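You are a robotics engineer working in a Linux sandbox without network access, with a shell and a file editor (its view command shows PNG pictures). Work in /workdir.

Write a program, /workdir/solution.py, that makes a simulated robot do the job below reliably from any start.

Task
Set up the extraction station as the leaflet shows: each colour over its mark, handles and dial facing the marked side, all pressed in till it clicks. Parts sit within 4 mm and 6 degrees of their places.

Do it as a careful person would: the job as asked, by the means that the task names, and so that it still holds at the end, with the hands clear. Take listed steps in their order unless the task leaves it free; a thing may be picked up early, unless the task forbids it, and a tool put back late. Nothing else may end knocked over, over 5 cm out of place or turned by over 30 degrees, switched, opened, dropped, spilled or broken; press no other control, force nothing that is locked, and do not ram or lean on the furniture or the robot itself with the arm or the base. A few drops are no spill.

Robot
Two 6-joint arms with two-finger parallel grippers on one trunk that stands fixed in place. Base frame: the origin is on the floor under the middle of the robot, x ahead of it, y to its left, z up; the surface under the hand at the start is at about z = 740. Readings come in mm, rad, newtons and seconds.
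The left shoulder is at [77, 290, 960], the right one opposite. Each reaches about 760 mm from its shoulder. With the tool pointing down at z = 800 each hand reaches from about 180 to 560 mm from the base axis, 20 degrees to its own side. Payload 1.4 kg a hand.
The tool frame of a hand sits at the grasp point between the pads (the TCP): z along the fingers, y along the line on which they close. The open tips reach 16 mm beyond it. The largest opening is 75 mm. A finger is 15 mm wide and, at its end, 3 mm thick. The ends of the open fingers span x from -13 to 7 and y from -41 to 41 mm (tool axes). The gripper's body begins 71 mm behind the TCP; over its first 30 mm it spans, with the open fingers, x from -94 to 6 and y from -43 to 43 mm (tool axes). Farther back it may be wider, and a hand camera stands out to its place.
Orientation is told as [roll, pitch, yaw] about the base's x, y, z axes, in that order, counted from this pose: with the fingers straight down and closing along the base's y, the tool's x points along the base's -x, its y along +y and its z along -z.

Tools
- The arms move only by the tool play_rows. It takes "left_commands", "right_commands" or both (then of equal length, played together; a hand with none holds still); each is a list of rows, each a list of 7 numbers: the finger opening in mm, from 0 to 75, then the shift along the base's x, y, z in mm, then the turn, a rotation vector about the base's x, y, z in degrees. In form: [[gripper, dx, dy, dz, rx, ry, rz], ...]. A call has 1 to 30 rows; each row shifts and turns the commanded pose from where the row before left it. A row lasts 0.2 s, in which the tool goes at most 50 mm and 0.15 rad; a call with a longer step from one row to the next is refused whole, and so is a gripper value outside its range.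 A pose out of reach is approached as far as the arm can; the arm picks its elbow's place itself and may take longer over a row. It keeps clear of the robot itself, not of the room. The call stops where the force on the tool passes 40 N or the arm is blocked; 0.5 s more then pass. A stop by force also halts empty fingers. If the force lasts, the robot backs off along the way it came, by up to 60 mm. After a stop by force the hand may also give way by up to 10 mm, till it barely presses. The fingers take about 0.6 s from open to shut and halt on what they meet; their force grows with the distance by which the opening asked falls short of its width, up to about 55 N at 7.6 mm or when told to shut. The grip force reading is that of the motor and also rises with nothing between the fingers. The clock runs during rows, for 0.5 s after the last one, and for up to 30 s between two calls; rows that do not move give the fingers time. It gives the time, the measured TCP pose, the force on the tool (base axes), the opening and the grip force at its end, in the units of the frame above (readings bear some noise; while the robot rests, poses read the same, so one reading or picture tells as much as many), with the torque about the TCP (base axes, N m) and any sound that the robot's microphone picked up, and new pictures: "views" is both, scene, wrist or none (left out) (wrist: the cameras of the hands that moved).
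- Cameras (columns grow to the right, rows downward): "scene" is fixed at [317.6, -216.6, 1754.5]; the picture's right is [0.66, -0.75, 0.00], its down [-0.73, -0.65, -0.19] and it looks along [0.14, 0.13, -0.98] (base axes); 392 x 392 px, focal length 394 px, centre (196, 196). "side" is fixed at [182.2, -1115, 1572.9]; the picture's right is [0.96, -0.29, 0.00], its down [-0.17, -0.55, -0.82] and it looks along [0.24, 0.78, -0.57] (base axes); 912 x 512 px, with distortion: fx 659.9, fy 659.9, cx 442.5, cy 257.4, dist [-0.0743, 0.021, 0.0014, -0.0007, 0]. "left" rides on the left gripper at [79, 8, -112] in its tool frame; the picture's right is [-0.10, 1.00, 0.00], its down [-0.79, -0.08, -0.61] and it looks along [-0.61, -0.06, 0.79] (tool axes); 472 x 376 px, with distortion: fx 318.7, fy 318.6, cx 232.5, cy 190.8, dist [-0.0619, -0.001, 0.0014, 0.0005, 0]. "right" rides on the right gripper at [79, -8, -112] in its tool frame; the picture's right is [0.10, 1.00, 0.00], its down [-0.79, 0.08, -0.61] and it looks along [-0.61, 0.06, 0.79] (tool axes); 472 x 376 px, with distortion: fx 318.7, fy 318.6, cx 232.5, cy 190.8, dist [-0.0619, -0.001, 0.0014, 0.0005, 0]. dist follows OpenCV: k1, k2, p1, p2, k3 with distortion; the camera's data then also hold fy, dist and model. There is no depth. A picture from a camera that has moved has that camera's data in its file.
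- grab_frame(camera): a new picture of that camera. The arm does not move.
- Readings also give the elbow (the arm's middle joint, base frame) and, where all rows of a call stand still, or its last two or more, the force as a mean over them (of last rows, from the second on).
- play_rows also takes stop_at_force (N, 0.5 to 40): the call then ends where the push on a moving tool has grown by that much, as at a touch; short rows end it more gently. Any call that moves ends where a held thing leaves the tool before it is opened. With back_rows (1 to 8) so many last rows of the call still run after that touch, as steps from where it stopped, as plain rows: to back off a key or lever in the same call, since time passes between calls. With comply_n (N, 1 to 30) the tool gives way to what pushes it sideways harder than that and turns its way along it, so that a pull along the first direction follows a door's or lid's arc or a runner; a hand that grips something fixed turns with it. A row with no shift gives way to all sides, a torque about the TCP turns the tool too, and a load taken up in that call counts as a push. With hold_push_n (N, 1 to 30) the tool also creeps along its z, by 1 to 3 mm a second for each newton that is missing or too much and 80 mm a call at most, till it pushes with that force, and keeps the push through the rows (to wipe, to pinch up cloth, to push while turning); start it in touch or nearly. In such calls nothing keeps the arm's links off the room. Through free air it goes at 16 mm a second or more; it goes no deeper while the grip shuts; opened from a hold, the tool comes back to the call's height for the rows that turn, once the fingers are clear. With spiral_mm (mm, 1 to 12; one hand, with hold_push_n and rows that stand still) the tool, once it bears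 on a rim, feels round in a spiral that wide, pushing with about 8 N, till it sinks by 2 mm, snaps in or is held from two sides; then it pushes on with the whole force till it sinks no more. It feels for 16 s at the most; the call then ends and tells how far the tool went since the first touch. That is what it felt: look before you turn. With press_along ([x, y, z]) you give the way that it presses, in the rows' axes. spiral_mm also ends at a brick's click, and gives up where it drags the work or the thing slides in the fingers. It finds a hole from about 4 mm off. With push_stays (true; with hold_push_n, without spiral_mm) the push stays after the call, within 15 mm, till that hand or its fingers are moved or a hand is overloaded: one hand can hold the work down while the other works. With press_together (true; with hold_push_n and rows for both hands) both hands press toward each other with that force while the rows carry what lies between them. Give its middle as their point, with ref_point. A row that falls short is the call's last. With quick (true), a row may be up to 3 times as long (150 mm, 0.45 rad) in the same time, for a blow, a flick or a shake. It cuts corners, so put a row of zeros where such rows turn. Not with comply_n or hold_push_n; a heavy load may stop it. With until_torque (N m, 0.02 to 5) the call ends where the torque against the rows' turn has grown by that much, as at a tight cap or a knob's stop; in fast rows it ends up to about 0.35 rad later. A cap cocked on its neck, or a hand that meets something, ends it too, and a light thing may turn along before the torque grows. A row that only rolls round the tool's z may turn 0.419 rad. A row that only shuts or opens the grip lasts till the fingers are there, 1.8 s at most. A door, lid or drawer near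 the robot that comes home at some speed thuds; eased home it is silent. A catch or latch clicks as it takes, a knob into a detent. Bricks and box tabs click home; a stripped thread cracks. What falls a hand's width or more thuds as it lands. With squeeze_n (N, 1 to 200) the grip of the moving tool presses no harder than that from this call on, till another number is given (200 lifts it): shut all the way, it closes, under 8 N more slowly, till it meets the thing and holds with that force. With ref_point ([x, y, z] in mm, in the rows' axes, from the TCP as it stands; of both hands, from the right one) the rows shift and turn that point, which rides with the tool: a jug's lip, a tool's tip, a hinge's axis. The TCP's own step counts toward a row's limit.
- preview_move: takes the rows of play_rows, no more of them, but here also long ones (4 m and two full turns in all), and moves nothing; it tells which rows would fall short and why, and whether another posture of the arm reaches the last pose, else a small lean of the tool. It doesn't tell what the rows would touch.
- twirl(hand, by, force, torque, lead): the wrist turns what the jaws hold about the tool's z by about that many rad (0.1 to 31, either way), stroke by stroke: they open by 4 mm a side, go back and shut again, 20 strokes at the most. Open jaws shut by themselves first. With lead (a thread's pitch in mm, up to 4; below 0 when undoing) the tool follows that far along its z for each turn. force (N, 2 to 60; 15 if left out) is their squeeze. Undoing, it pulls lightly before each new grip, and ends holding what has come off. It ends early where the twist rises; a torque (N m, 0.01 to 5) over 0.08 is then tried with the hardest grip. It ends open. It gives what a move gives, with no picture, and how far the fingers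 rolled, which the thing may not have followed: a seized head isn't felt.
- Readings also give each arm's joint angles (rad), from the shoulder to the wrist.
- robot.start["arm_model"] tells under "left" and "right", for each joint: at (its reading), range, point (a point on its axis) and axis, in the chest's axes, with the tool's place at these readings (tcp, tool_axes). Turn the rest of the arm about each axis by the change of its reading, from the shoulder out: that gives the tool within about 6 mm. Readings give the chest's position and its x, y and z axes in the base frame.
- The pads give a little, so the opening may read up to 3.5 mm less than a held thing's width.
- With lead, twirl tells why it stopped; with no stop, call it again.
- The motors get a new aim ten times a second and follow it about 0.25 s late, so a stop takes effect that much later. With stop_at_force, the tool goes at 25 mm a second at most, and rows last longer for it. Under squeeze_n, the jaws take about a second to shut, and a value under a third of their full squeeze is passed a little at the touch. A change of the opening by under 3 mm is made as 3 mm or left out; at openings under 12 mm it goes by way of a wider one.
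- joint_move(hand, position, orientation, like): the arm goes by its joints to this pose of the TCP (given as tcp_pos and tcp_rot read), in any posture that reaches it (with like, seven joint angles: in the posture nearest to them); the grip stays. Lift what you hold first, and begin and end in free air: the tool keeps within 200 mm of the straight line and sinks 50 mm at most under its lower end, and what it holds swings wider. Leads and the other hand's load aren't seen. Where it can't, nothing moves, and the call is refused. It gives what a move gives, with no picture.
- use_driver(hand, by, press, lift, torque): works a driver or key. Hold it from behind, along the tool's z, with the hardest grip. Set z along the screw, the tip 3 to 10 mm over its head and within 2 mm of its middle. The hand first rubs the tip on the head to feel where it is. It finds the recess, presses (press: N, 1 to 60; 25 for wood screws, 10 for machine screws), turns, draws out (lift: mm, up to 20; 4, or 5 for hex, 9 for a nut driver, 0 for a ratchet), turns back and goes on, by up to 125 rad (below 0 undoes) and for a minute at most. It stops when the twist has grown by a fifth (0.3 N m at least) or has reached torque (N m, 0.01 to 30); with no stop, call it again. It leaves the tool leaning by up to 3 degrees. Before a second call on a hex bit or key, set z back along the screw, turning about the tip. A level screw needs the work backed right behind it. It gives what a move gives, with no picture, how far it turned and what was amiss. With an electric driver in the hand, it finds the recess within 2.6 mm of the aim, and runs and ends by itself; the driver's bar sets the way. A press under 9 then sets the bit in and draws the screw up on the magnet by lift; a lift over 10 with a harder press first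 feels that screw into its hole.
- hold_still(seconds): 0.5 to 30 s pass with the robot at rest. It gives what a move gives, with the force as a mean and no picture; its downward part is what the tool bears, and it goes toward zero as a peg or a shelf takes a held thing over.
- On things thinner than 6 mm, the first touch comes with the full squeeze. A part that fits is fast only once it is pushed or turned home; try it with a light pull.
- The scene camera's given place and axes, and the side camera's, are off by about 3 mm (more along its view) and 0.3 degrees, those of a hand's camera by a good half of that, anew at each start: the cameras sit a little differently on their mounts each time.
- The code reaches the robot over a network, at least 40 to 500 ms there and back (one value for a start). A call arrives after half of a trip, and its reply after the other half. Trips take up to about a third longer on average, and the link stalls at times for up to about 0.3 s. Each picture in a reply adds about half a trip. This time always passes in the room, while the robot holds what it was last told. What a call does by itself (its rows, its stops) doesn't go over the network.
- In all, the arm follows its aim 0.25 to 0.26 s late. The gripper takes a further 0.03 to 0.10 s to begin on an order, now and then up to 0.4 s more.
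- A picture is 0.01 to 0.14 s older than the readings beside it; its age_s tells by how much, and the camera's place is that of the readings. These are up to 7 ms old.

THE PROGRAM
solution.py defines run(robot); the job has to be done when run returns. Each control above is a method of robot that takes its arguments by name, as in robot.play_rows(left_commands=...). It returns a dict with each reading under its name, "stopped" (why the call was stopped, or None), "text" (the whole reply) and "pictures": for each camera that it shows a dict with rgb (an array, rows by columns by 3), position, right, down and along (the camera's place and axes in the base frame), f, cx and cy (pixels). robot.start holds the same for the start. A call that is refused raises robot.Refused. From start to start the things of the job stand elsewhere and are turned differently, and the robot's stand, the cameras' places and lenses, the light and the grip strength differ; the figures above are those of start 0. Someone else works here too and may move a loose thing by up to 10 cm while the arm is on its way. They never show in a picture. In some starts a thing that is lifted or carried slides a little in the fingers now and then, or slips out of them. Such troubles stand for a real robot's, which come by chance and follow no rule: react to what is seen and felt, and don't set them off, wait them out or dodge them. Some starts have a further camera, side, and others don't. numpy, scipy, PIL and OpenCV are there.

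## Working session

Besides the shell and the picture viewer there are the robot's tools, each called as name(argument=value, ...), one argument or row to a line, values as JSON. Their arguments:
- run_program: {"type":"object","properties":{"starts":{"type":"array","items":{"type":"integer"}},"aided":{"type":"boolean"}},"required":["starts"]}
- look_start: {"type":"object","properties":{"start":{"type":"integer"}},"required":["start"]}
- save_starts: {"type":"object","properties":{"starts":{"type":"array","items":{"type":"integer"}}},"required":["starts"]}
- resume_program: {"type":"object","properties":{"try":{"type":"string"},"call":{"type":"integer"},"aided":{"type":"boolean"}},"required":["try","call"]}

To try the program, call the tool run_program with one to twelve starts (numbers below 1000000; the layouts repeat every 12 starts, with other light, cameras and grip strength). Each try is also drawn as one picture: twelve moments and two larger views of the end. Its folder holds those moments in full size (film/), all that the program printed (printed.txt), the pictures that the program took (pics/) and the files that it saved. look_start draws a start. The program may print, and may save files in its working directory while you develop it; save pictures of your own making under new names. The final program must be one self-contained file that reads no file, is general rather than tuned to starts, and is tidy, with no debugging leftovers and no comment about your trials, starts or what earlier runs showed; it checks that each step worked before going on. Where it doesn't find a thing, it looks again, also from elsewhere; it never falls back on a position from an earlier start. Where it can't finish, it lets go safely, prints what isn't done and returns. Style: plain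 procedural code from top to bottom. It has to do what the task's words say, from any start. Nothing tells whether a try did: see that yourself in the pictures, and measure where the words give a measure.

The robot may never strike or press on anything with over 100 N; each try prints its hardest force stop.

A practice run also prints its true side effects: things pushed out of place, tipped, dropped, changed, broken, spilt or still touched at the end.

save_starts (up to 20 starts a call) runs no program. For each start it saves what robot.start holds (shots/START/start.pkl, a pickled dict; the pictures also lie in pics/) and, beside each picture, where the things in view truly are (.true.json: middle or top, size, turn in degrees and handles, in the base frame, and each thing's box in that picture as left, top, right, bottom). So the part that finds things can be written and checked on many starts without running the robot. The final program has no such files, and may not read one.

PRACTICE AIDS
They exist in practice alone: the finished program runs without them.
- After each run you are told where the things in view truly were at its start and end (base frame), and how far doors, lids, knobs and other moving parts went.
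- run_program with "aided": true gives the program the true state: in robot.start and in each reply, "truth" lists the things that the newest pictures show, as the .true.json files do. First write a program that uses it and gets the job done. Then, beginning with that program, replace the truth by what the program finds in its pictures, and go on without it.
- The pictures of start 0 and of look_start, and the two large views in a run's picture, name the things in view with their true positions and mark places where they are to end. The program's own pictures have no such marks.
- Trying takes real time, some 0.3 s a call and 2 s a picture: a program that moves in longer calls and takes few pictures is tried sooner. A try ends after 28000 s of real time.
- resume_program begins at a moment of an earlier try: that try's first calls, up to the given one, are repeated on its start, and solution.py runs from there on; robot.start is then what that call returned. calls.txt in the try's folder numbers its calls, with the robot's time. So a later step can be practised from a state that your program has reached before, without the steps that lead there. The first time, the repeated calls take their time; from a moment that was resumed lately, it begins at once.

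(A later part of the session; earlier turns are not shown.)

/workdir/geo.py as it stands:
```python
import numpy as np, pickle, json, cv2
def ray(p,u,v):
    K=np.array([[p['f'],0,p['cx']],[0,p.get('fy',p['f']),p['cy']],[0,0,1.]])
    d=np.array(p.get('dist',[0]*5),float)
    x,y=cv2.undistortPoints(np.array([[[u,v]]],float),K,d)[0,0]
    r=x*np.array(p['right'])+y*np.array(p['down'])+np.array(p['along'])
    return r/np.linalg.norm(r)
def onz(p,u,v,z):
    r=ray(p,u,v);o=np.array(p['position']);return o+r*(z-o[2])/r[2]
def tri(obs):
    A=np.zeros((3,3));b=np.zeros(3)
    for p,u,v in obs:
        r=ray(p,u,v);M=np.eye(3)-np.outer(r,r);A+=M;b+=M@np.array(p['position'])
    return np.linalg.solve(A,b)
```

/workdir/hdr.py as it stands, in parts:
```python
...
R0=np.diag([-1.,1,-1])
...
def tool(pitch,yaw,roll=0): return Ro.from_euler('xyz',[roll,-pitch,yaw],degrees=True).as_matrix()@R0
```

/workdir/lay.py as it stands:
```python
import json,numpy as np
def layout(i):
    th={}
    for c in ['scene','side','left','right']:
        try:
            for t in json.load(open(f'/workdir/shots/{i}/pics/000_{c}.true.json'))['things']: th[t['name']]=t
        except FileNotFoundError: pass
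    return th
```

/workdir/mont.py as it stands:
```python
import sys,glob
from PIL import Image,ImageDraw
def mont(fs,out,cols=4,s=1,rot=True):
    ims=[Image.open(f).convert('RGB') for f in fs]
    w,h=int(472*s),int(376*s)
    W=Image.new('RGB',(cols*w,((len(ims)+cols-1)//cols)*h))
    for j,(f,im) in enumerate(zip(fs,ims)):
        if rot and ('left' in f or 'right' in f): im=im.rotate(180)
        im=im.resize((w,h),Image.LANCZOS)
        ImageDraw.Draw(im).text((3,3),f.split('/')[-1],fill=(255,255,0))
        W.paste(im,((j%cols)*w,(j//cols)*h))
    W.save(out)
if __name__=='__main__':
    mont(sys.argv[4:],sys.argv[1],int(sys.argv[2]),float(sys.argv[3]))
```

View /workdir/v/a.png

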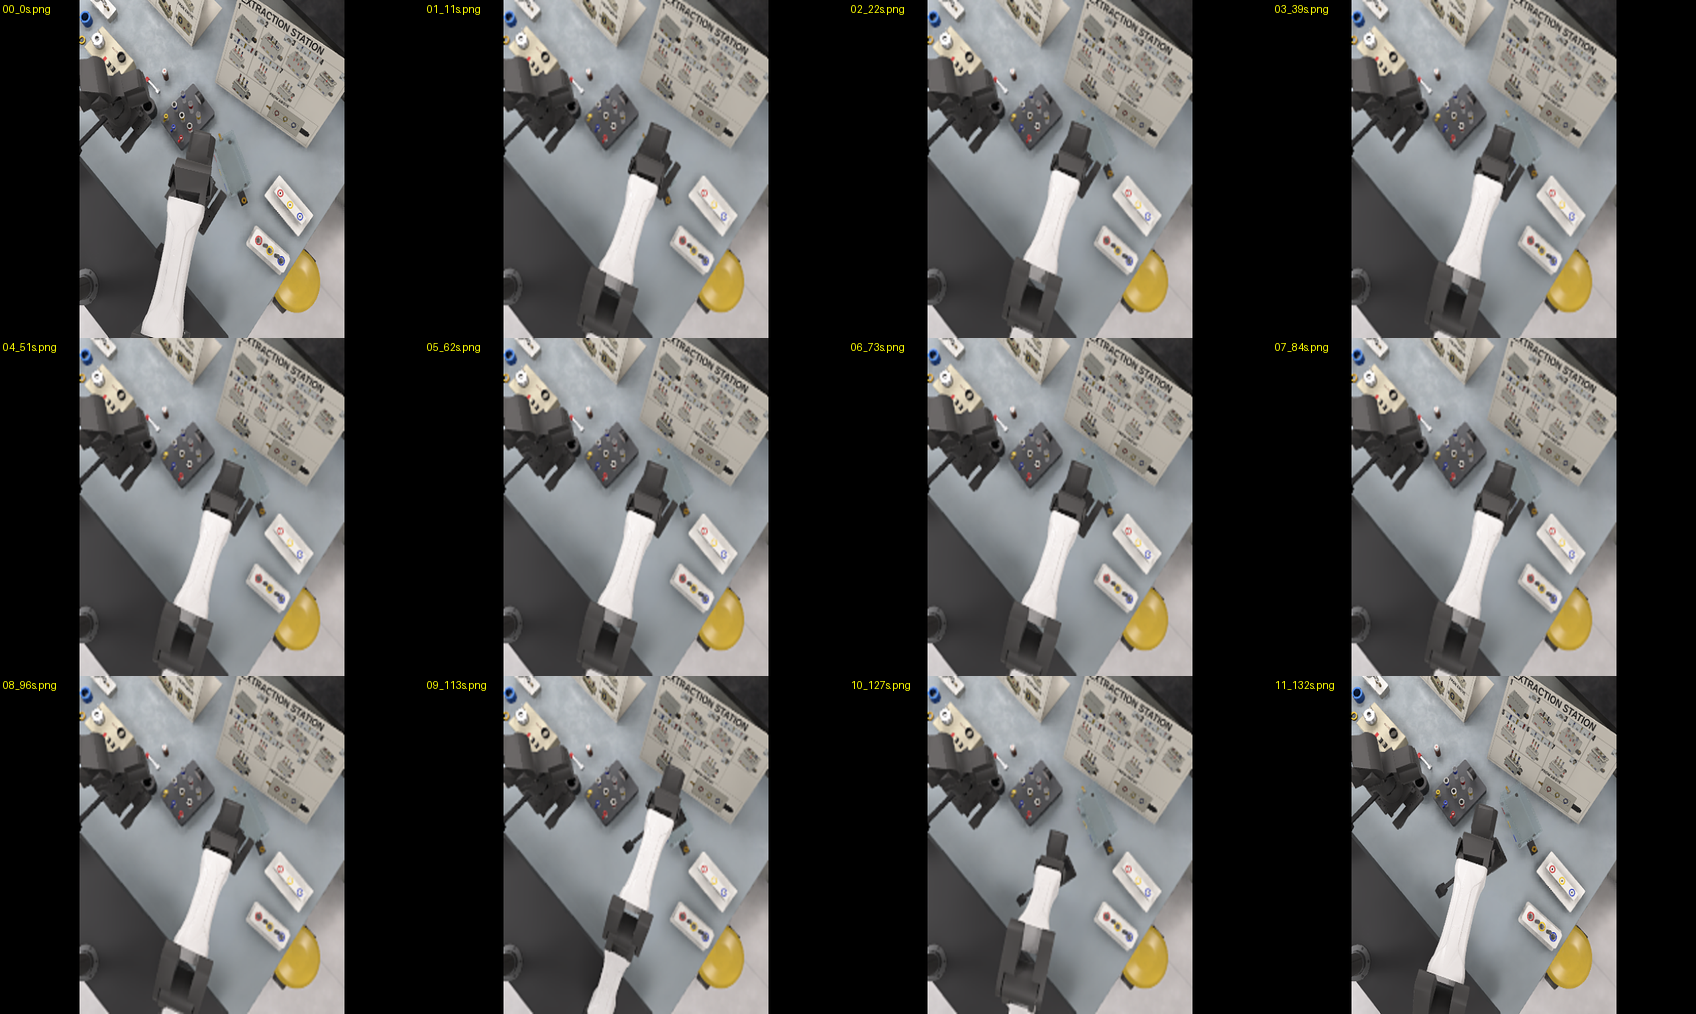

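```bash
cd /workdir; cat hdr.py > solution.py; cat >> solution.py <<'E'
def run(robot):
    S={'r':robot.start}; log=[]; M=robot.start['arm_model']; cmd={}
    def jm(h,p,R):
        r=robot.joint_move(hand=h,position=list(map(float,p)),orientation=list(map(float,Ro.from_matrix(R@R0).as_euler('xyz'))))
        S['r']=r;cmd[h]=[np.array(p,float),R]; return r
    def to(h,p,R,g=75,tag='',step=30,**kw):
        d=np.array(p)-cmd[h][0];w=Ro.from_matrix(R@cmd[h][1].T).as_rotvec()
        n=int(max(1,np.ceil(np.linalg.norm(d)/step),np.ceil(np.linalg.norm(w)/0.11)))
        rows=[[g,*(d/n),*np.degrees(w/n)]]*n
        r=robot.play_rows(**{h+'_commands':[list(map(float,x)) for x in rows]},**kw)
        S['r']=r;cmd[h]=[np.array(p,float),R]; return r
    h='right'
    jm(h,[450,-150,900],tool(20,0))
    t=[t for t in S['r']['truth'] if t['name']=='vacuum tank'][0]
    x,y=t['centre'][0]+3,t['centre'][1]+9
    to(h,[x,y,880],tool(25,-24),g=0,views='wrist')
    to(h,[x,y,810],tool(25,-24),g=0,step=10)
    for k in range(8):
        r=to(h,[x-20*(k+1),y,810],tool(25,-24),g=0,step=5,tag='drag')
        print(r['right_tcp_pos'],r['right_ft_force'],r['stopped'],[(t['centre'],t['yaw'],t['tilt']) for t in r['truth'] if t['name']=='vacuum tank'])
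        if r['stopped']: break
    to(h,cmd[h][0]+[20,0,0],tool(25,-24),g=0,step=10,views='wrist')
    to(h,cmd[h][0]+[0,0,150],tool(25,-24),g=0,step=10,views='both')
E
```

```text
(no output)
```

run_program(
  starts=[0],
  aided=true,
)

```text
start 0: the program ran to its end; ended at 21 s after 13 calls; force stops 0; side effects: none; picture: runs/005_start0/film.png
truly, at the start (base frame, mm): vacuum tank middle [514.0, -146.0, 786.0], turned -114.0 degrees; collecting rack middle [426.0, -401.0, 780.0], turned -84.0 degrees; tank top middle [576.0, -376.0, 758.0], turned -93.0 degrees; red fraction tube middle [546.0, 90.0, 789.0], turned -96.0 degrees; yellow fraction tube middle [541.0, 46.0, 789.0], turned -96.0 degrees; blue fraction tube middle [551.0, 133.0, 789.0], turned -96.0 degrees; vacuum gauge middle [589.0, 85.0, 788.0], turned -96.0 degrees; red stopcock middle [449.0, 56.0, 775.0], turned -96.0 degrees; red sorbent cartridge middle [497.0, 51.0, 777.0], turned -96.0 degrees; yellow stopcock middle [459.0, 144.0, 775.0], turned -96.0 degrees; yellow sorbent cartridge middle [502.0, 95.0, 777.0], turned -96.0 degrees; blue stopcock middle [454.0, 100.0, 775.0], turned -96.0 degrees; blue sorbent cartridge middle [507.0, 138.0, 777.0], turned -96.0 degrees; knurled ring nut middle [440.0, 219.0, 765.0], turned -90.0 degrees; stator middle [430.0, 297.0, 751.0], turned -90.0 degrees; cartridge stand middle [524.0, 92.0, 753.0], turned -96.0 degrees
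truly, at the end (base frame, mm): vacuum tank middle [450.0, -121.0, 782.0], turned -105.0 degrees; collecting rack middle [426.0, -401.0, 780.0], turned -84.0 degrees; tank top middle [576.0, -376.0, 758.0], turned -93.0 degrees; red fraction tube middle [546.0, 90.0, 789.0], turned -96.0 degrees; yellow fraction tube middle [541.0, 46.0, 789.0], turned -96.0 degrees; blue fraction tube middle [551.0, 133.0, 789.0], turned -96.0 degrees; vacuum gauge middle [589.0, 85.0, 788.0], turned -96.0 degrees; red stopcock middle [449.0, 56.0, 775.0], turned -96.0 degrees; red sorbent cartridge middle [497.0, 51.0, 777.0], turned -96.0 degrees; yellow stopcock middle [459.0, 144.0, 775.0], turned -96.0 degrees; yellow sorbent cartridge middle [502.0, 95.0, 777.0], turned -96.0 degrees; blue stopcock middle [454.0, 100.0, 775.0], turned -96.0 degrees; blue sorbent cartridge middle [507.0, 138.0, 777.0], turned -96.0 degrees; knurled ring nut middle [440.0, 219.0, 765.0], turned -90.0 degrees; stator middle [430.0, 297.0, 751.0], turned -90.0 degrees; cartridge stand middle [524.0, 92.0, 753.0], turned -96.0 degrees
[499.0, -139.3, 806.7] [5.4, 2.1, -1.3] None [([514.0, -146.0, 786.0], -114.0, 0)]
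[495.9, -140.1, 812.9] [6.9, 1.2, 0.0] None [([514.0, -146.0, 786.0], -114.0, 0)]
[478.2, -135.5, 815.2] [6.5, 1.1, 0.5] None [([506.0, -142.0, 792.0], -114.0, 10)]
[452.7, -135.4, 813.0] [4.9, 2.4, -0.2] None [([493.0, -137.0, 798.0], -114.0, 24)]
[426.3, -138.1, 810.5] [2.5, 0.1, -0.2] None [([476.0, -129.0, 801.0], -114.0, 42)]
[402.1, -136.4, 809.6] [3.4, 2.4, 0.3] None [([463.0, -123.0, 800.0], -114.0, 55)]
[373.2, -139.2, 805.6] [2.8, 1.7, -1.8] None [([450.0, -121.0, 782.0], -105.0, 90)]
[356.3, -138.9, 807.0] [4.0, 1.0, -1.5] None [([450.0, -121.0, 782.0], -105.0, 90)]
```

```bash
cd /workdir
cat > crop.py <<'E'
import sys
from PIL import Image
# out scale  file:x0,y0,x1,y1 ...   (coordinates in the 180-degree turned picture)
out,s=sys.argv[1],int(sys.argv[2]);ims=[]
for a in sys.argv[3:]:
    f,b=a.split(':');im=Image.open(f).convert('RGB')
    if 'left' in f or 'right' in f: im=im.rotate(180)
    im=im.crop(tuple(map(int,b.split(','))));ims.append(im.resize((im.width*s,im.height*s),Image.BICUBIC))
W=Image.new('RGB',(1900,4000));x=y=h=0
for im in ims:
    if x+im.width>1900: x=0;y+=h;h=0
    W.paste(im,(x,y));x+=im.width+4;h=max(h,im.height+4)
W.crop((0,0,1900,y+h)).save(out)
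E
P=runs/003_start0/pics; python3 crop.py v/a.png 6 $P/011_left.png:140,135,360,290 $P/010_left.png:290,180,385,335 $P/008_left.png:130,230,380,376 $P/019_right.png:355,165,425,235
```

```text
(no output)
```

View /workdir/v/a.png

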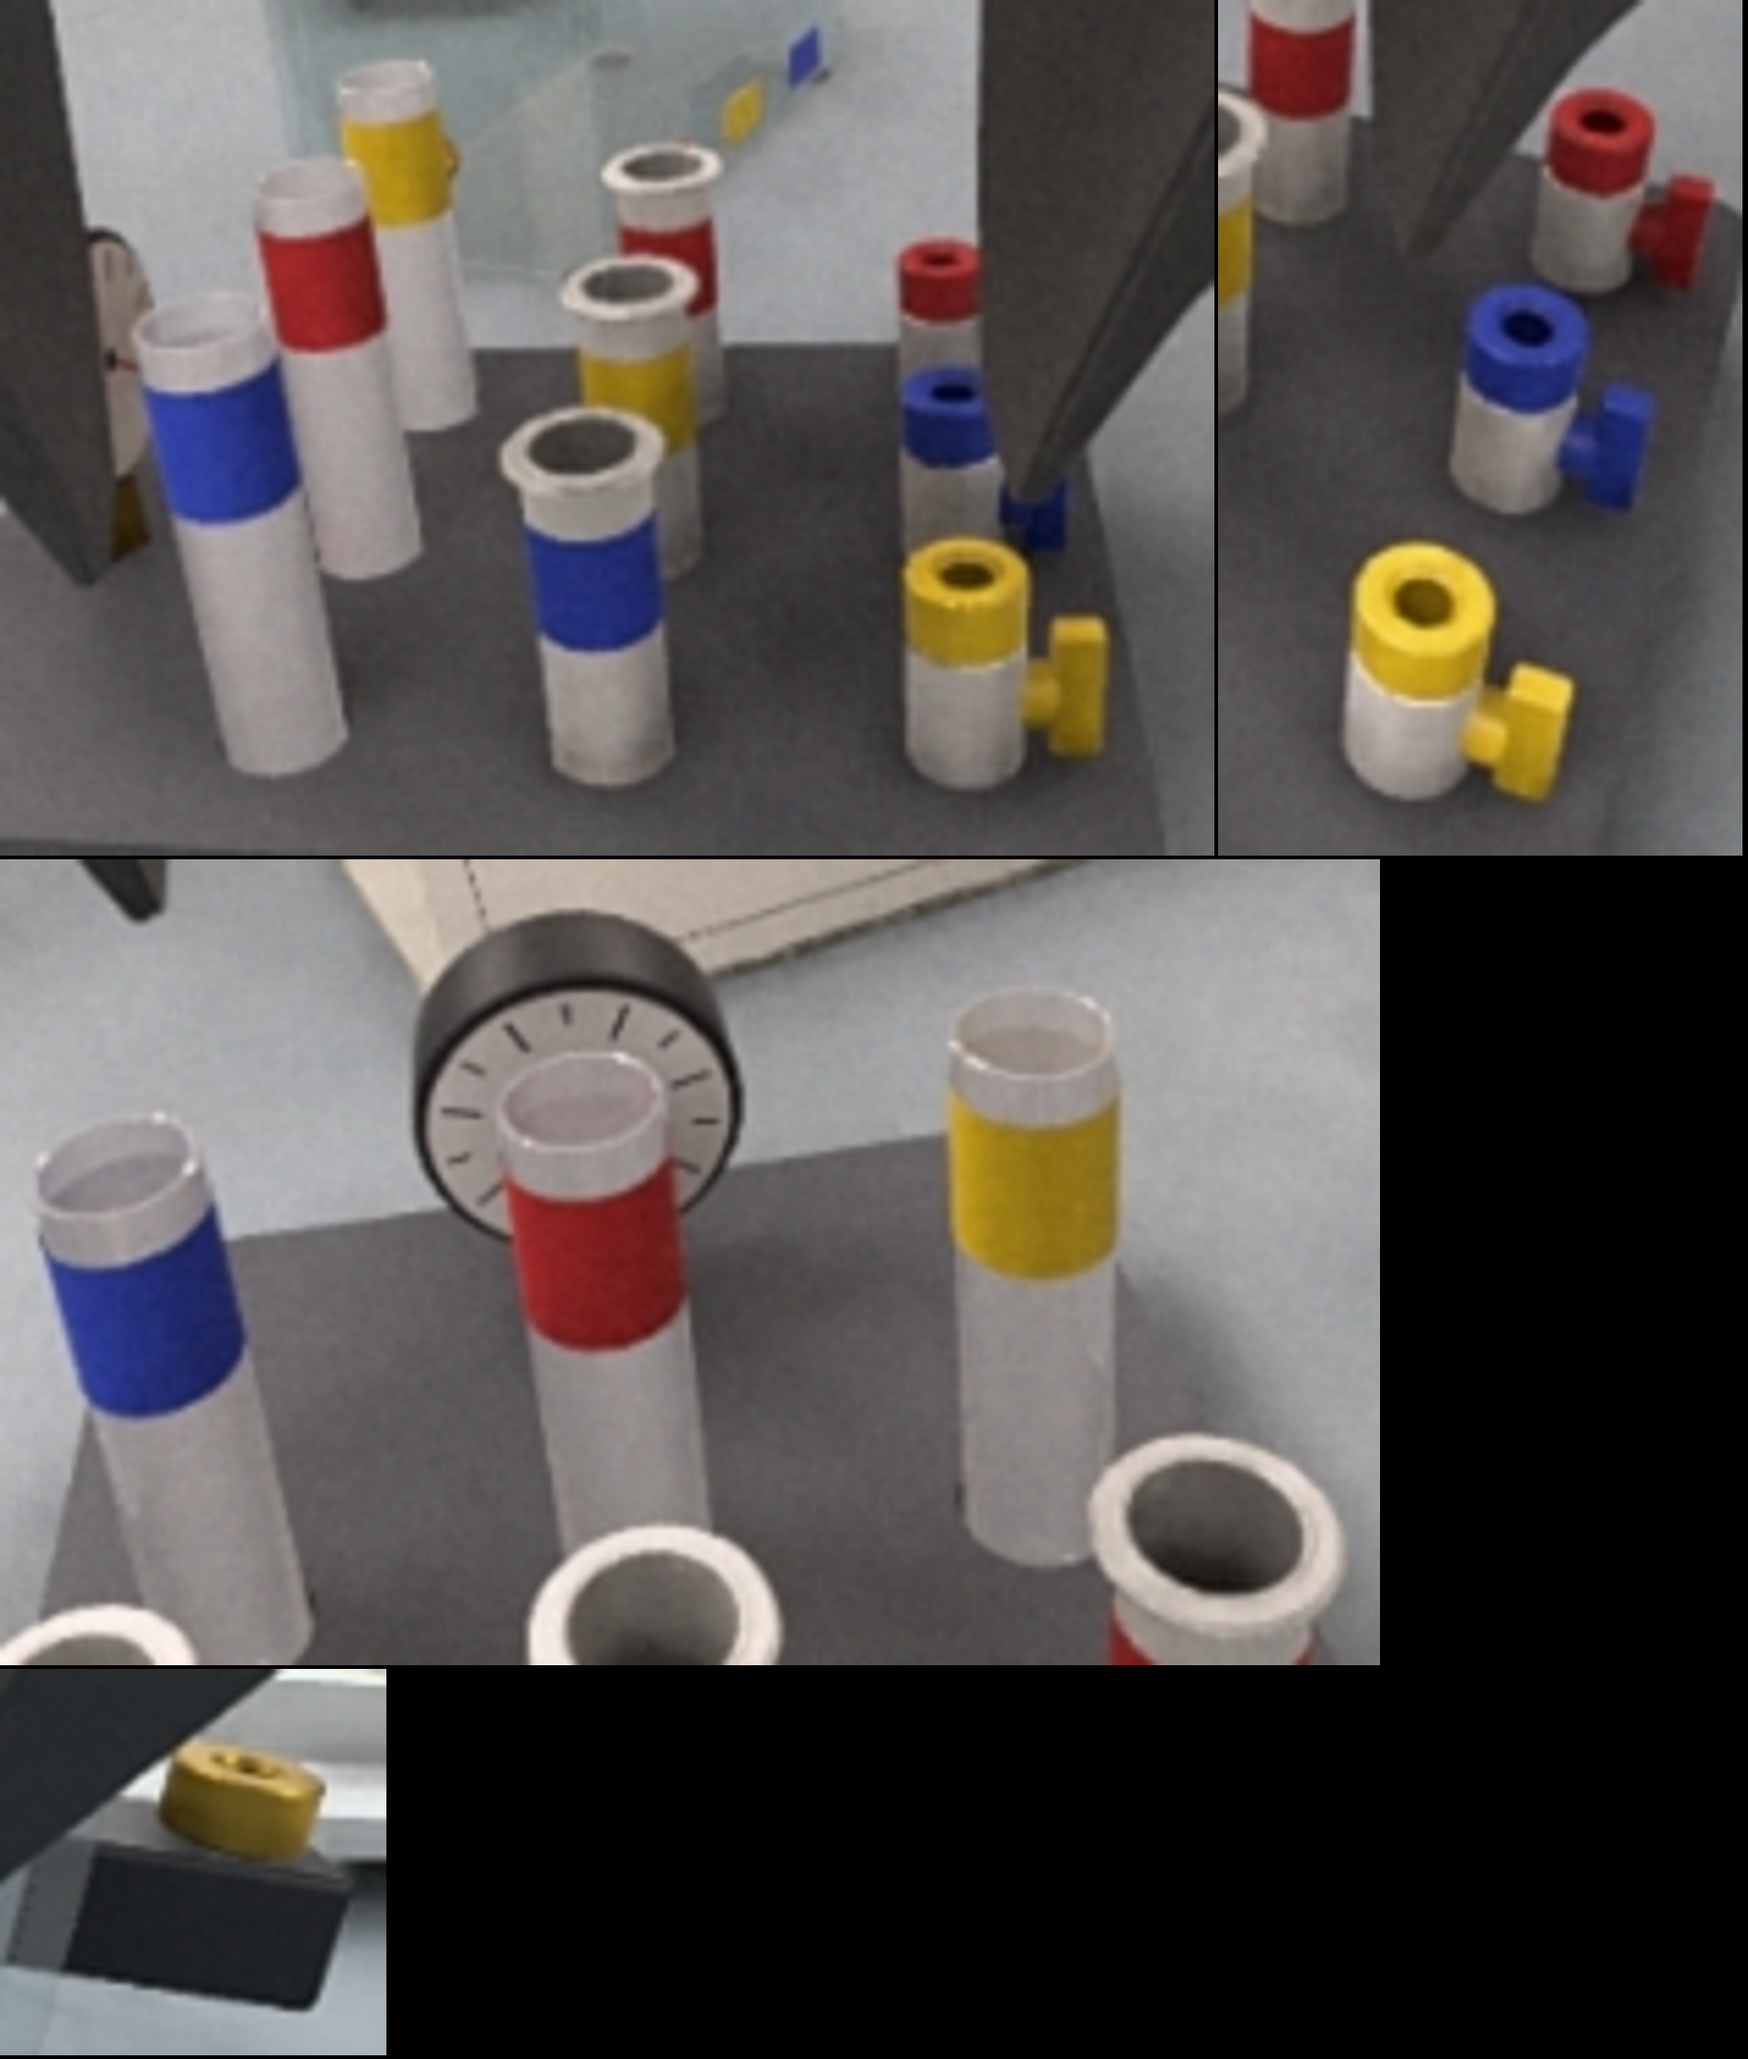

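```bash
cd /workdir; cat > vis.py <<'E'
import cv2
import numpy as np
from scipy.ndimage import map_coordinates
from scipy.spatial.transform import Rotation
X, Y, Z = np.eye(3)
RED, YELLOW, BLUE, LIGHT, DARK = range(5)

def unit(v):
    return v / (np.linalg.norm(v, axis=-1, keepdims=True) + 1e-12)
def turn(v):
    return Rotation.from_rotvec(v).as_matrix()
def frame(p=(0, 0, 0), R=np.eye(3)):
    T = np.eye(4); T[:3, :3], T[:3, 3] = R, p
    return T
def flat(p, yaw=0.0):
    return frame(p, turn(Z * np.radians(yaw)))
def apply(T, p):
    return np.asarray(p, float) @ T[:3, :3].T + T[:3, 3]
inv = np.linalg.inv
def heading(T):
    return np.degrees(np.arctan2(T[1, 0], T[0, 0]))

def make_view(pic):
    rgb = pic['rgb'].astype(np.float32)
    r, g, b = np.moveaxis(rgb, 2, 0)
    light = rgb.mean(2)
    R = np.array([pic['right'], pic['down'], pic['along']], float).T
    return dict(rgb=pic['rgb'], T=frame(pic['position'], Rotation.from_matrix(R).as_matrix()),
                f=np.array([pic['f'], pic.get('fy', pic['f'])]), c=np.array([pic['cx'], pic['cy']]),
                dist=np.array(pic.get('dist', np.zeros(5)), float), free=np.ones(light.shape, np.uint8),
                maps=np.array([r - np.maximum(g, b), np.minimum(r, g) - b, b - np.maximum(r, g), light, -light]),
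                value=rgb.max(2))

def project(view, p):
    c = apply(inv(view['T']), p)
    z = np.maximum(c[..., 2], 1.0)
    x, y = np.clip(c[..., 0] / z, -1.6, 1.6), np.clip(c[..., 1] / z, -1.6, 1.6)
    k1, k2, p1, p2, k3 = view['dist']
    r = x * x + y * y
    s = 1 + r * (k1 + r * (k2 + r * k3))
    u = x * s + 2 * p1 * x * y + p2 * (r + 2 * x * x)
    v = y * s + 2 * p2 * x * y + p1 * (r + 2 * y * y)
    return np.stack([u, v], -1) * view['f'] + view['c']

def in_sight(view, uv):
    h, w = view['free'].shape
    u, v = np.round(uv[..., 0]).astype(int), np.round(uv[..., 1]).astype(int)
    return (u > 2) & (u < w - 3) & (v > 2) & (v < h - 3) & (view['free'][v.clip(0, h - 1), u.clip(0, w - 1)] > 0)

# contour rows: point(3), tangent(3), toward the side that shows more of the channel(3), channel, shown
def rows(p, t, n, ch, shown=True):
    p = np.asarray(p, float); k = len(p)
    return np.column_stack([p, np.broadcast_to(t, (k, 3)), np.broadcast_to(n, (k, 3)), np.full(k, ch), np.broadcast_to(shown, k)])
def line(a, b, n, ch, shown=True, k=8):
    a, b = np.array(a, float), np.array(b, float)
    return rows(a + np.outer((np.arange(k) + 1) / (k + 1), b - a), unit(b - a), n, ch, shown)
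def spokes(k, a=X, b=Y):
    t = (np.arange(k) + .5) * 2 * np.pi / k
    return np.outer(np.cos(t), a) + np.outer(np.sin(t), b)
def circle(c, r, side, ch, k=24, axis=Z, shown=True):
    e = spokes(k, X, np.cross(axis, X))
    return rows(c + r * e, np.cross(axis, e), side * e, ch, shown)
def rim(eye, c, r, up, ch, half=1, k=24):
    """The near (half 1) or far (half -1) arc of a circle round an upright cylinder."""
    e = spokes(k)
    return rows(c + r * e, np.cross(Z, e), up * Z, ch, half * (e @ unit((eye - c) * [1, 1, 0])) > .3)
def flanks(eye, c, r, z0, z1, ch, k=6):
    d = (eye - c) * [1, 1, 0]; s = min(r / np.linalg.norm(d), .9); d = unit(d)
    out = []
    for side in (-1, 1):
        e = s * d + side * np.sqrt(1 - s * s) * np.cross(Z, d)
        out.append(line(c + r * e + z0 * Z, c + r * e + z1 * Z, -e, ch, k=k))
    return np.vstack(out)
def outline(eye, lo, hi, ch, trim=0.0, k=10, sides=((0,-1),(0,1),(1,-1),(1,1))):
    """The level edges of a box that bound it as seen from the eye."""
    out = []
    box = np.array([lo, hi], float)
    for ax, s in sides:
        a, b = box[1].copy(), box[1].copy()
        a[ax] = b[ax] = box[(s + 1) // 2, ax]
        a[1 - ax], b[1 - ax] = box[0, 1 - ax] + trim, box[1, 1 - ax] - trim
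        n = -s * np.eye(3)[ax]
        if s * (eye[ax] - a[ax]) > 0:
            a[2] = b[2] = box[0, 2]; n = Z
        out.append(line(a, b, n, ch, k=k))
    return np.vstack(out)

def hidden(eye, p, solids):
    d = eye - p
    out = np.zeros(len(p), bool)
    for s in solids:
        if len(s) == 2:
            a, b = (np.array(s[0]) - p) / (d + 1e-9), (np.array(s[1]) - p) / (d + 1e-9)
            t0, t1 = np.minimum(a, b).max(1), np.maximum(a, b).min(1)
        else:
            x, y, r, z0, z1 = s
            o = p[:, :2] - [x, y]; dd = (d[:, :2] ** 2).sum(1) + 1e-9
            mid = -(o * d[:, :2]).sum(1) / dd
            half = np.sqrt(np.maximum(mid ** 2 - ((o ** 2).sum(1) - r * r) / dd, 0))
            a, b = (z0 - p[:, 2]) / (d[:, 2] + 1e-9), (z1 - p[:, 2]) / (d[:, 2] + 1e-9)
            t0, t1 = np.maximum(mid - half, np.minimum(a, b)), np.minimum(mid + half, np.maximum(a, b))
        length = np.linalg.norm(d, axis=1)
        out |= (t1 > t0) & (t0 < 1) & (t0 * length > 3) | ((t1 - np.maximum(t0, 0)) * length > 6) & (t0 < 1)
    return out

def find_edges(view, model, T, reach):
    eye = apply(inv(T), view['T'][:3, 3])
    c, solids = model(eye)
    idx = np.arange(len(c))
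    keep = (c[:, 10] > 0) & ~hidden(eye, c[:, :3], solids)
    p = apply(T, c[:, :3]); uv = project(view, p)
    t = unit(project(view, apply(T, c[:, :3] + .1 * c[:, 3:6])) - uv)
    n = t[:, ::-1] * [1, -1]
    side = ((project(view, apply(T, c[:, :3] + c[:, 6:9])) - uv) * n).sum(1)
    n = n * np.sign(side)[:, None]
    keep &= in_sight(view, uv) & (np.abs(side) > .1)
    c, uv, t, n, idx = c[keep], uv[keep], t[keep], n[keep], idx[keep]
    if not len(c): return c[:, :3], uv, n, np.zeros(0), idx
    s = np.arange(-reach - 1.5, reach + 1.51, .5)
    g = uv[:, None, None] + s[None, :, None, None] * n[:, None, None] + np.array([-1., 0, 1])[None, None, :, None] * t[:, None, None]
    ch = np.broadcast_to(c[:, 9, None, None], g.shape[:3])
    prof = map_coordinates(view['maps'], [ch, g[..., 1], g[..., 0]], order=1, mode='nearest').mean(2)
    level = map_coordinates(view['value'], [g[:, :, 1, 1], g[:, :, 1, 0]], order=1, mode='nearest')[:, 2:-2]
    step = (prof[:, 4:] + prof[:, 3:-1] - prof[:, 1:-3] - prof[:, :-4]) / 2
    s = s[2:-2]
    rel = step / (level + 20)
    peak = (step[:, 1:-1] >= step[:, :-2]) & (step[:, 1:-1] > step[:, 2:])
    k = np.argmax(peak * np.minimum(rel[:, 1:-1], .25) * np.exp(-.5 * (s[1:-1] / reach) ** 2), 1) + 1
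    i = np.arange(len(c))
    a, b, d = step[i, k - 1], step[i, k], step[i, k + 1]
    off = s[k] + .25 * (a - d) / np.minimum(a - 2 * b + d, -1e-6)
    w = peak[i, k - 1] * np.clip((rel[i, k] - .03) / .07, 0, 1)
    off = np.where(w > 0, off, 0)
    return c[:, :3], uv + off[:, None] * n, n, w, idx

def nudge(T, d, pivot):
    R = turn(d[3:])
    return T @ frame(pivot - R @ pivot + d[:3], R)

def fit(views, model, T0, spread=(30, 30, 30, 8, 8, 20), reaches=(12, 8, 5, 3, 2, 2), pivot=np.zeros(3)):
    prior = np.diag(1 / (np.array(spread, float) * [1, 1, 1, *[np.pi / 180] * 3]) ** 2)
    d = np.zeros(6); eps = np.diag([.01] * 3 + [1e-4] * 3)
    for reach in reaches:
        seen = [(v, *find_edges(v, model, nudge(T0, d, pivot), reach)) for v in views]
        w0 = np.concatenate([s[4] for s in seen])
        if w0.sum() < 6: return T0, 0.0, 0, np.linalg.inv(prior)
        def miss(d):
            T = nudge(T0, d, pivot)
            return np.concatenate([((project(v, apply(T, p)) - uv) * n).sum(1) for v, p, uv, n, *_ in seen])
        for scale in (reach / 2, reach / 3, reach / 4):
            e = miss(d)
            A = np.array([(miss(d + h) - e) / h.sum() for h in eps]).T
            w = w0 / (1 + (e / scale) ** 2) ** 2 / scale ** 2
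            H = A.T @ (A * w[:, None]) + prior
            d = d - np.linalg.solve(H, A.T @ (w * e) + prior @ d)
    good = w0 * (np.abs(miss(d)) < 1)
    return nudge(T0, d, pivot), good.mean(), good.sum(), np.linalg.inv(H)
E
cat > dev.py <<'E'
from vis import *
import pickle,json,glob
from PIL import Image
np.set_printoptions(precision=2,suppress=True,linewidth=200)
def load(f):
    f=f.replace('.png','')
    p=json.load(open(f+'.json'));p['rgb']=np.array(Image.open(f+'.png').convert('RGB'));v=make_view(p);v['name']=f;return v
def ray(v,u):
    K=np.array([[v['f'][0],0,v['c'][0]],[0,v['f'][1],v['c'][1]],[0,0,1.]])
    x,y=cv2.undistortPoints(np.array([[u]],float),K,v['dist'])[0,0]
    return v['T'][:3,:3]@[x,y,1]
def pnp(v,pts,uv,T0):
    from scipy.optimize import least_squares
    pts=np.array(pts,float);uv=np.array(uv,float)
    f=lambda d:np.r_[(project(v,apply(nudge(T0,d,np.zeros(3)),pts))-uv).ravel(),d[3:5]*20]
    return nudge(T0,least_squares(f,np.zeros(6),x_scale=[1,1,1,.01,.01,.01]).x,np.zeros(3))
def draw(v,items,s=3,crop=True,margin=15):
    im=cv2.resize(v['rgb'],None,fx=s,fy=s,interpolation=cv2.INTER_CUBIC);al=[]
    for model,T in items:
        p,uv,n,w,_=find_edges(v,model,T,2)
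        m=project(v,apply(T,p));al.append(m)
        for a,b,nn,ww in zip(m,uv,n,w):
            ok=ww>0.3 and abs((a-b)@nn)<1
            cv2.circle(im,tuple(np.round(((a+.5)*s-.5)*16).astype(int)),20,(0,255,0) if ok else (255,0,255),-1,cv2.LINE_AA,4)
    al=np.vstack(al) if al else []
    if crop and len(al):
        lo=np.maximum(al.min(0)-margin,0).astype(int)*s;hi=(al.max(0)+margin).astype(int)*s
        im=im[lo[1]:hi[1],lo[0]:hi[0]]
    return im[::-1,::-1] if im.shape and v['rgb'].shape[1]==472 else im
def sheet(ims,out,W=1900):
    S=np.zeros((6000,W,3),np.uint8);x=y=h=0
    for im in ims:
        im=im[:,:W]
        if x+im.shape[1]>W:x=0;y+=h;h=0
        S[y:y+im.shape[0],x:x+im.shape[1]]=im;x+=im.shape[1]+4;h=max(h,im.shape[0]+4)
    Image.fromarray(S[:y+h]).save(out)
def calib(obs,make,G,free,iters=4,reach=(4,3,2,2)):
    from scipy.optimize import least_squares
    for it in range(iters):
        model=lambda eye:make(eye,G)
        for o in obs: o[1]=fit([o[0]],model,o[1],reaches=(reach[it],)*2)[0]
        E=[find_edges(v,model,T,reach[it]) for v,T in obs]
        eyes=[apply(inv(T),v['T'][:3,3]) for v,T in obs]
        def res(x):
            g=dict(G);g.update(zip(free,x[:len(free)]));out=[]
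            for k,((v,T),(p,uv,n,w,idx)) in enumerate(zip(obs,E)):
                c=make(eyes[k],g)[0][idx,:3]
                out.append(np.sqrt(w)*((project(v,apply(nudge(T,x[len(free)+6*k:][:6],np.zeros(3)),c))-uv)*n).sum(1))
            out.append(0.1*(x[:len(free)]-[G[f] for f in free]))
            return np.concatenate(out)
        x0=np.r_[[G[f] for f in free],np.zeros(6*len(obs))]
        r=least_squares(res,x0,loss='cauchy',f_scale=reach[it]/4,x_scale=np.r_[np.ones(len(free)),[1,1,1,.01,.01,.01]*len(obs)],max_nfev=8)
        G.update(zip(free,r.x[:len(free)]))
        for k,o in enumerate(obs): o[1]=nudge(o[1],r.x[len(free)+6*k:][:6],np.zeros(3))
    print({k:round(float(v),2) for k,v in G.items()},'mad',np.median(np.abs(r.fun)))
E
cat > cal1.py <<'E'
from dev import *
P='runs/003_start0/pics/%03d_right'
def U(x,y,col,row): return [471-((x-col*613)/1.3),375-((y-row*488)/1.3)]
def rack(eye,g):
    c=[];s=g['s'];z=g['z']
    for i in range(3):
        o=np.array([(i-1)*s,0,z])
        c+=[circle(o,g['ro'],-1,i,32),circle(o,g['ri'],1,i,32)]
    for x in (-g['px'],g['px']):
        c.append(flanks(eye,np.array([x,0,0]),g['pr'],z+2,76,DARK))
        c.append(rim(eye,np.array([x,0,z]),g['pr'],1,DARK,k=12))
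        c.append(rim(eye,np.array([x,0,80]),g['pt'],-1,DARK,half=-1,k=12))
    c.append(outline(eye,(-g['tl'],-g['tw'],g['tz']),(g['tl'],g['tw'],z),LIGHT,9))
    c.append(outline(eye,(-g['bl'],-g['bw'],0),(g['bl'],g['bw'],g['bz']),LIGHT,9))
    return np.vstack(c),[(x,0,g['pr']+.5,z,80) for x in (-g['px'],g['px'])]+[((-g['tl'],-g['tw'],g['tz']),(g['tl'],g['tw'],z)),((-72,-20,4),(-66,20,41)),((66,-20,4),(72,20,41))]
def lid(eye,g):
    c=[];s=g['s'];z=37
    for i in range(3):
        o=np.array([(i-1)*s,0,z])
        c+=[circle(o,g['ro'],-1,i,32),circle(o,g['ri'],1,i,32),circle(o,g['rh'],-1,DARK,12)]
    c.append(outline(eye,(-g['l'],-g['w'],g['z0']),(g['l'],g['w'],g['z1']),LIGHT,6))
    for sg in (-1,1):
        c.append(line((-g['bl'],sg*g['bw'],z),(g['bl'],sg*g['bw'],z),-sg*Y,LIGHT,sg*eye[1]>30))
        c.append(line((sg*g['bl'],-g['bw'],z),(sg*g['bl'],g['bw'],z),-sg*X,LIGHT,sg*eye[0]>90,k=4))
        c.append(line((-g['l']+6,sg*g['w'],g['z1']),(g['l']-6,sg*g['w'],g['z1']),-sg*Y,LIGHT,sg*eye[1]>90))
    return np.vstack(c),[((-g['bl'],-g['bw'],g['z1']),(g['bl'],g['bw'],z))]
GR=dict(s=48,z=47,ro=12.5,ri=9.5,px=24,pr=5,pt=4,tl=76,tw=25,tz=42,bl=76.5,bw=34.5,bz=4)
GL=dict(s=48,ro=10,ri=7,rh=3,l=85,w=43,z0=15,z1=23,bl=65,bw=13)
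if __name__=='__main__':
    obs=[]
    for n,uv in [(24,[U(867,1309,1,2),U(945,1315,1,2),U(1025,1321,1,2)]),(26,[U(1451,1291,2,2),U(1546,1301,2,2),U(1644,1311,2,2)]),(27,[U(244,277,0,0),U(344,291,0,0),U(448,305,0,0)]),(28,[U(852,246,1,0),U(954,259,1,0),U(1063,272,1,0)]),(30,[U(1461,389,2,0),U(1546,395,2,0),U(1634,400,2,0)]),(34,[U(1780,914,2,1),U(1779,840,2,1),U(1778,783,2,1)]),(37,[U(1150,1391,1,2),U(1150,1320,1,2),U(1151,1264,1,2)]),(38,[U(1586,1299,2,2),U(1641,1301,2,2),U(1695,1303,2,2)])]:
        v=load(P%n);obs.append([v,pnp(v,[(-48,0,47),(0,0,47),(48,0,47)],uv,flat([426,-401,740],-84))])
    calib(obs,rack,GR,[k for k in GR if k not in('bl',)],5,(6,5,3,2,2))
    for v,T in obs: print(T[:3,3],np.degrees(Rotation.from_matrix(T[:3,:3]).as_euler('xyz')))
    ims=[draw(v,[(lambda e:rack(e,GR),T)],3) for v,T in obs[1:5]]
    obs=[]
    for n,uv in [(24,[U(889,1138,1,2),U(945,1147,1,2),U(1002,1155,1,2)]),(30,[U(1489,240,2,0),U(1543,248,2,0),U(1599,256,2,0)]),(31,[U(234,807,0,1),U(316,823,0,1),U(403,839,0,1)]),(32,[U(813,800,1,1),U(919,821,1,1),U(1034,842,1,1)]),(34,[U(1500,827,2,1),U(1542,776,2,1),U(1576,735,2,1)]),(35,[U(311,1236,0,2),U(340,1209,0,2),U(360,1191,0,2)]),(37,[U(874,1300,1,2),U(917,1251,1,2),U(952,1212,1,2)])]:
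        v=load(P%n);obs.append([v,pnp(v,[(-48,0,37),(0,0,37),(48,0,37)],uv,flat([576,-376,740],-93))])
    calib(obs,lid,GL,[k for k in GL if k not in('l',)],5,(6,5,3,2,2))
    for v,T in obs: print(T[:3,3],np.degrees(Rotation.from_matrix(T[:3,:3]).as_euler('xyz')))
    ims+=[draw(v,[(lambda e:lid(e,GL),T)],3) for v,T in obs[3:6]]
    sheet(ims,'v/a.png')
E
time python3 cal1.py
```

```text
{'s': 48.11, 'z': 42.17, 'ro': 13.01, 'ri': 9.18, 'px': 24.08, 'pr': 5.81, 'pt': 5.27, 'tl': 72.66, 'tw': 24.99, 'tz': 36.71, 'bl': 76.5, 'bw': 33.72, 'bz': 5.27} mad 0.07756849142894984
[ 427.74 -410.68  737.77] [  0.9   -1.21 -87.97]
[ 428.22 -406.73  737.16] [  0.92  -1.28 -87.52]
[ 427.44 -408.22  740.15] [  0.94   0.49 -87.69]
[ 426.64 -408.36  741.17] [  0.81   1.35 -87.05]
[ 430.27 -405.67  738.82] [  1.2    0.16 -87.5 ]
[ 428.39 -396.86  734.16] [  2.13  -0.6  -87.67]
[ 427.38 -399.7   734.68] [  2.16  -0.74 -87.88]
[ 426.03 -414.31  738.81] [  1.09  -0.72 -87.87]
{'s': 47.91, 'ro': 11.28, 'ri': 7.37, 'rh': 2.96, 'l': 85.0, 'w': 42.91, 'z0': 11.61, 'z1': 19.78, 'bl': 68.14, 'bw': 13.18} mad 0.1197742387421234
[ 578.   -396.67  741.75] [  1.23  -0.93 -96.95]
[ 579.73 -390.79  743.62] [  1.14   0.26 -96.71]
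[ 580.06 -380.08  740.78] [  1.58  -0.16 -96.72]
[ 579.85 -376.48  742.15] [  1.76   0.59 -96.64]
[ 579.24 -381.39  741.21] [  2.45  -0.38 -96.76]
[ 577.3  -378.55  740.58] [  4.     0.11 -96.13]
[ 578.31 -384.4   742.28] [  2.48  -0.37 -96.98]
real	0m46.561s
user	0m51.724s
sys	0m0.332s
```

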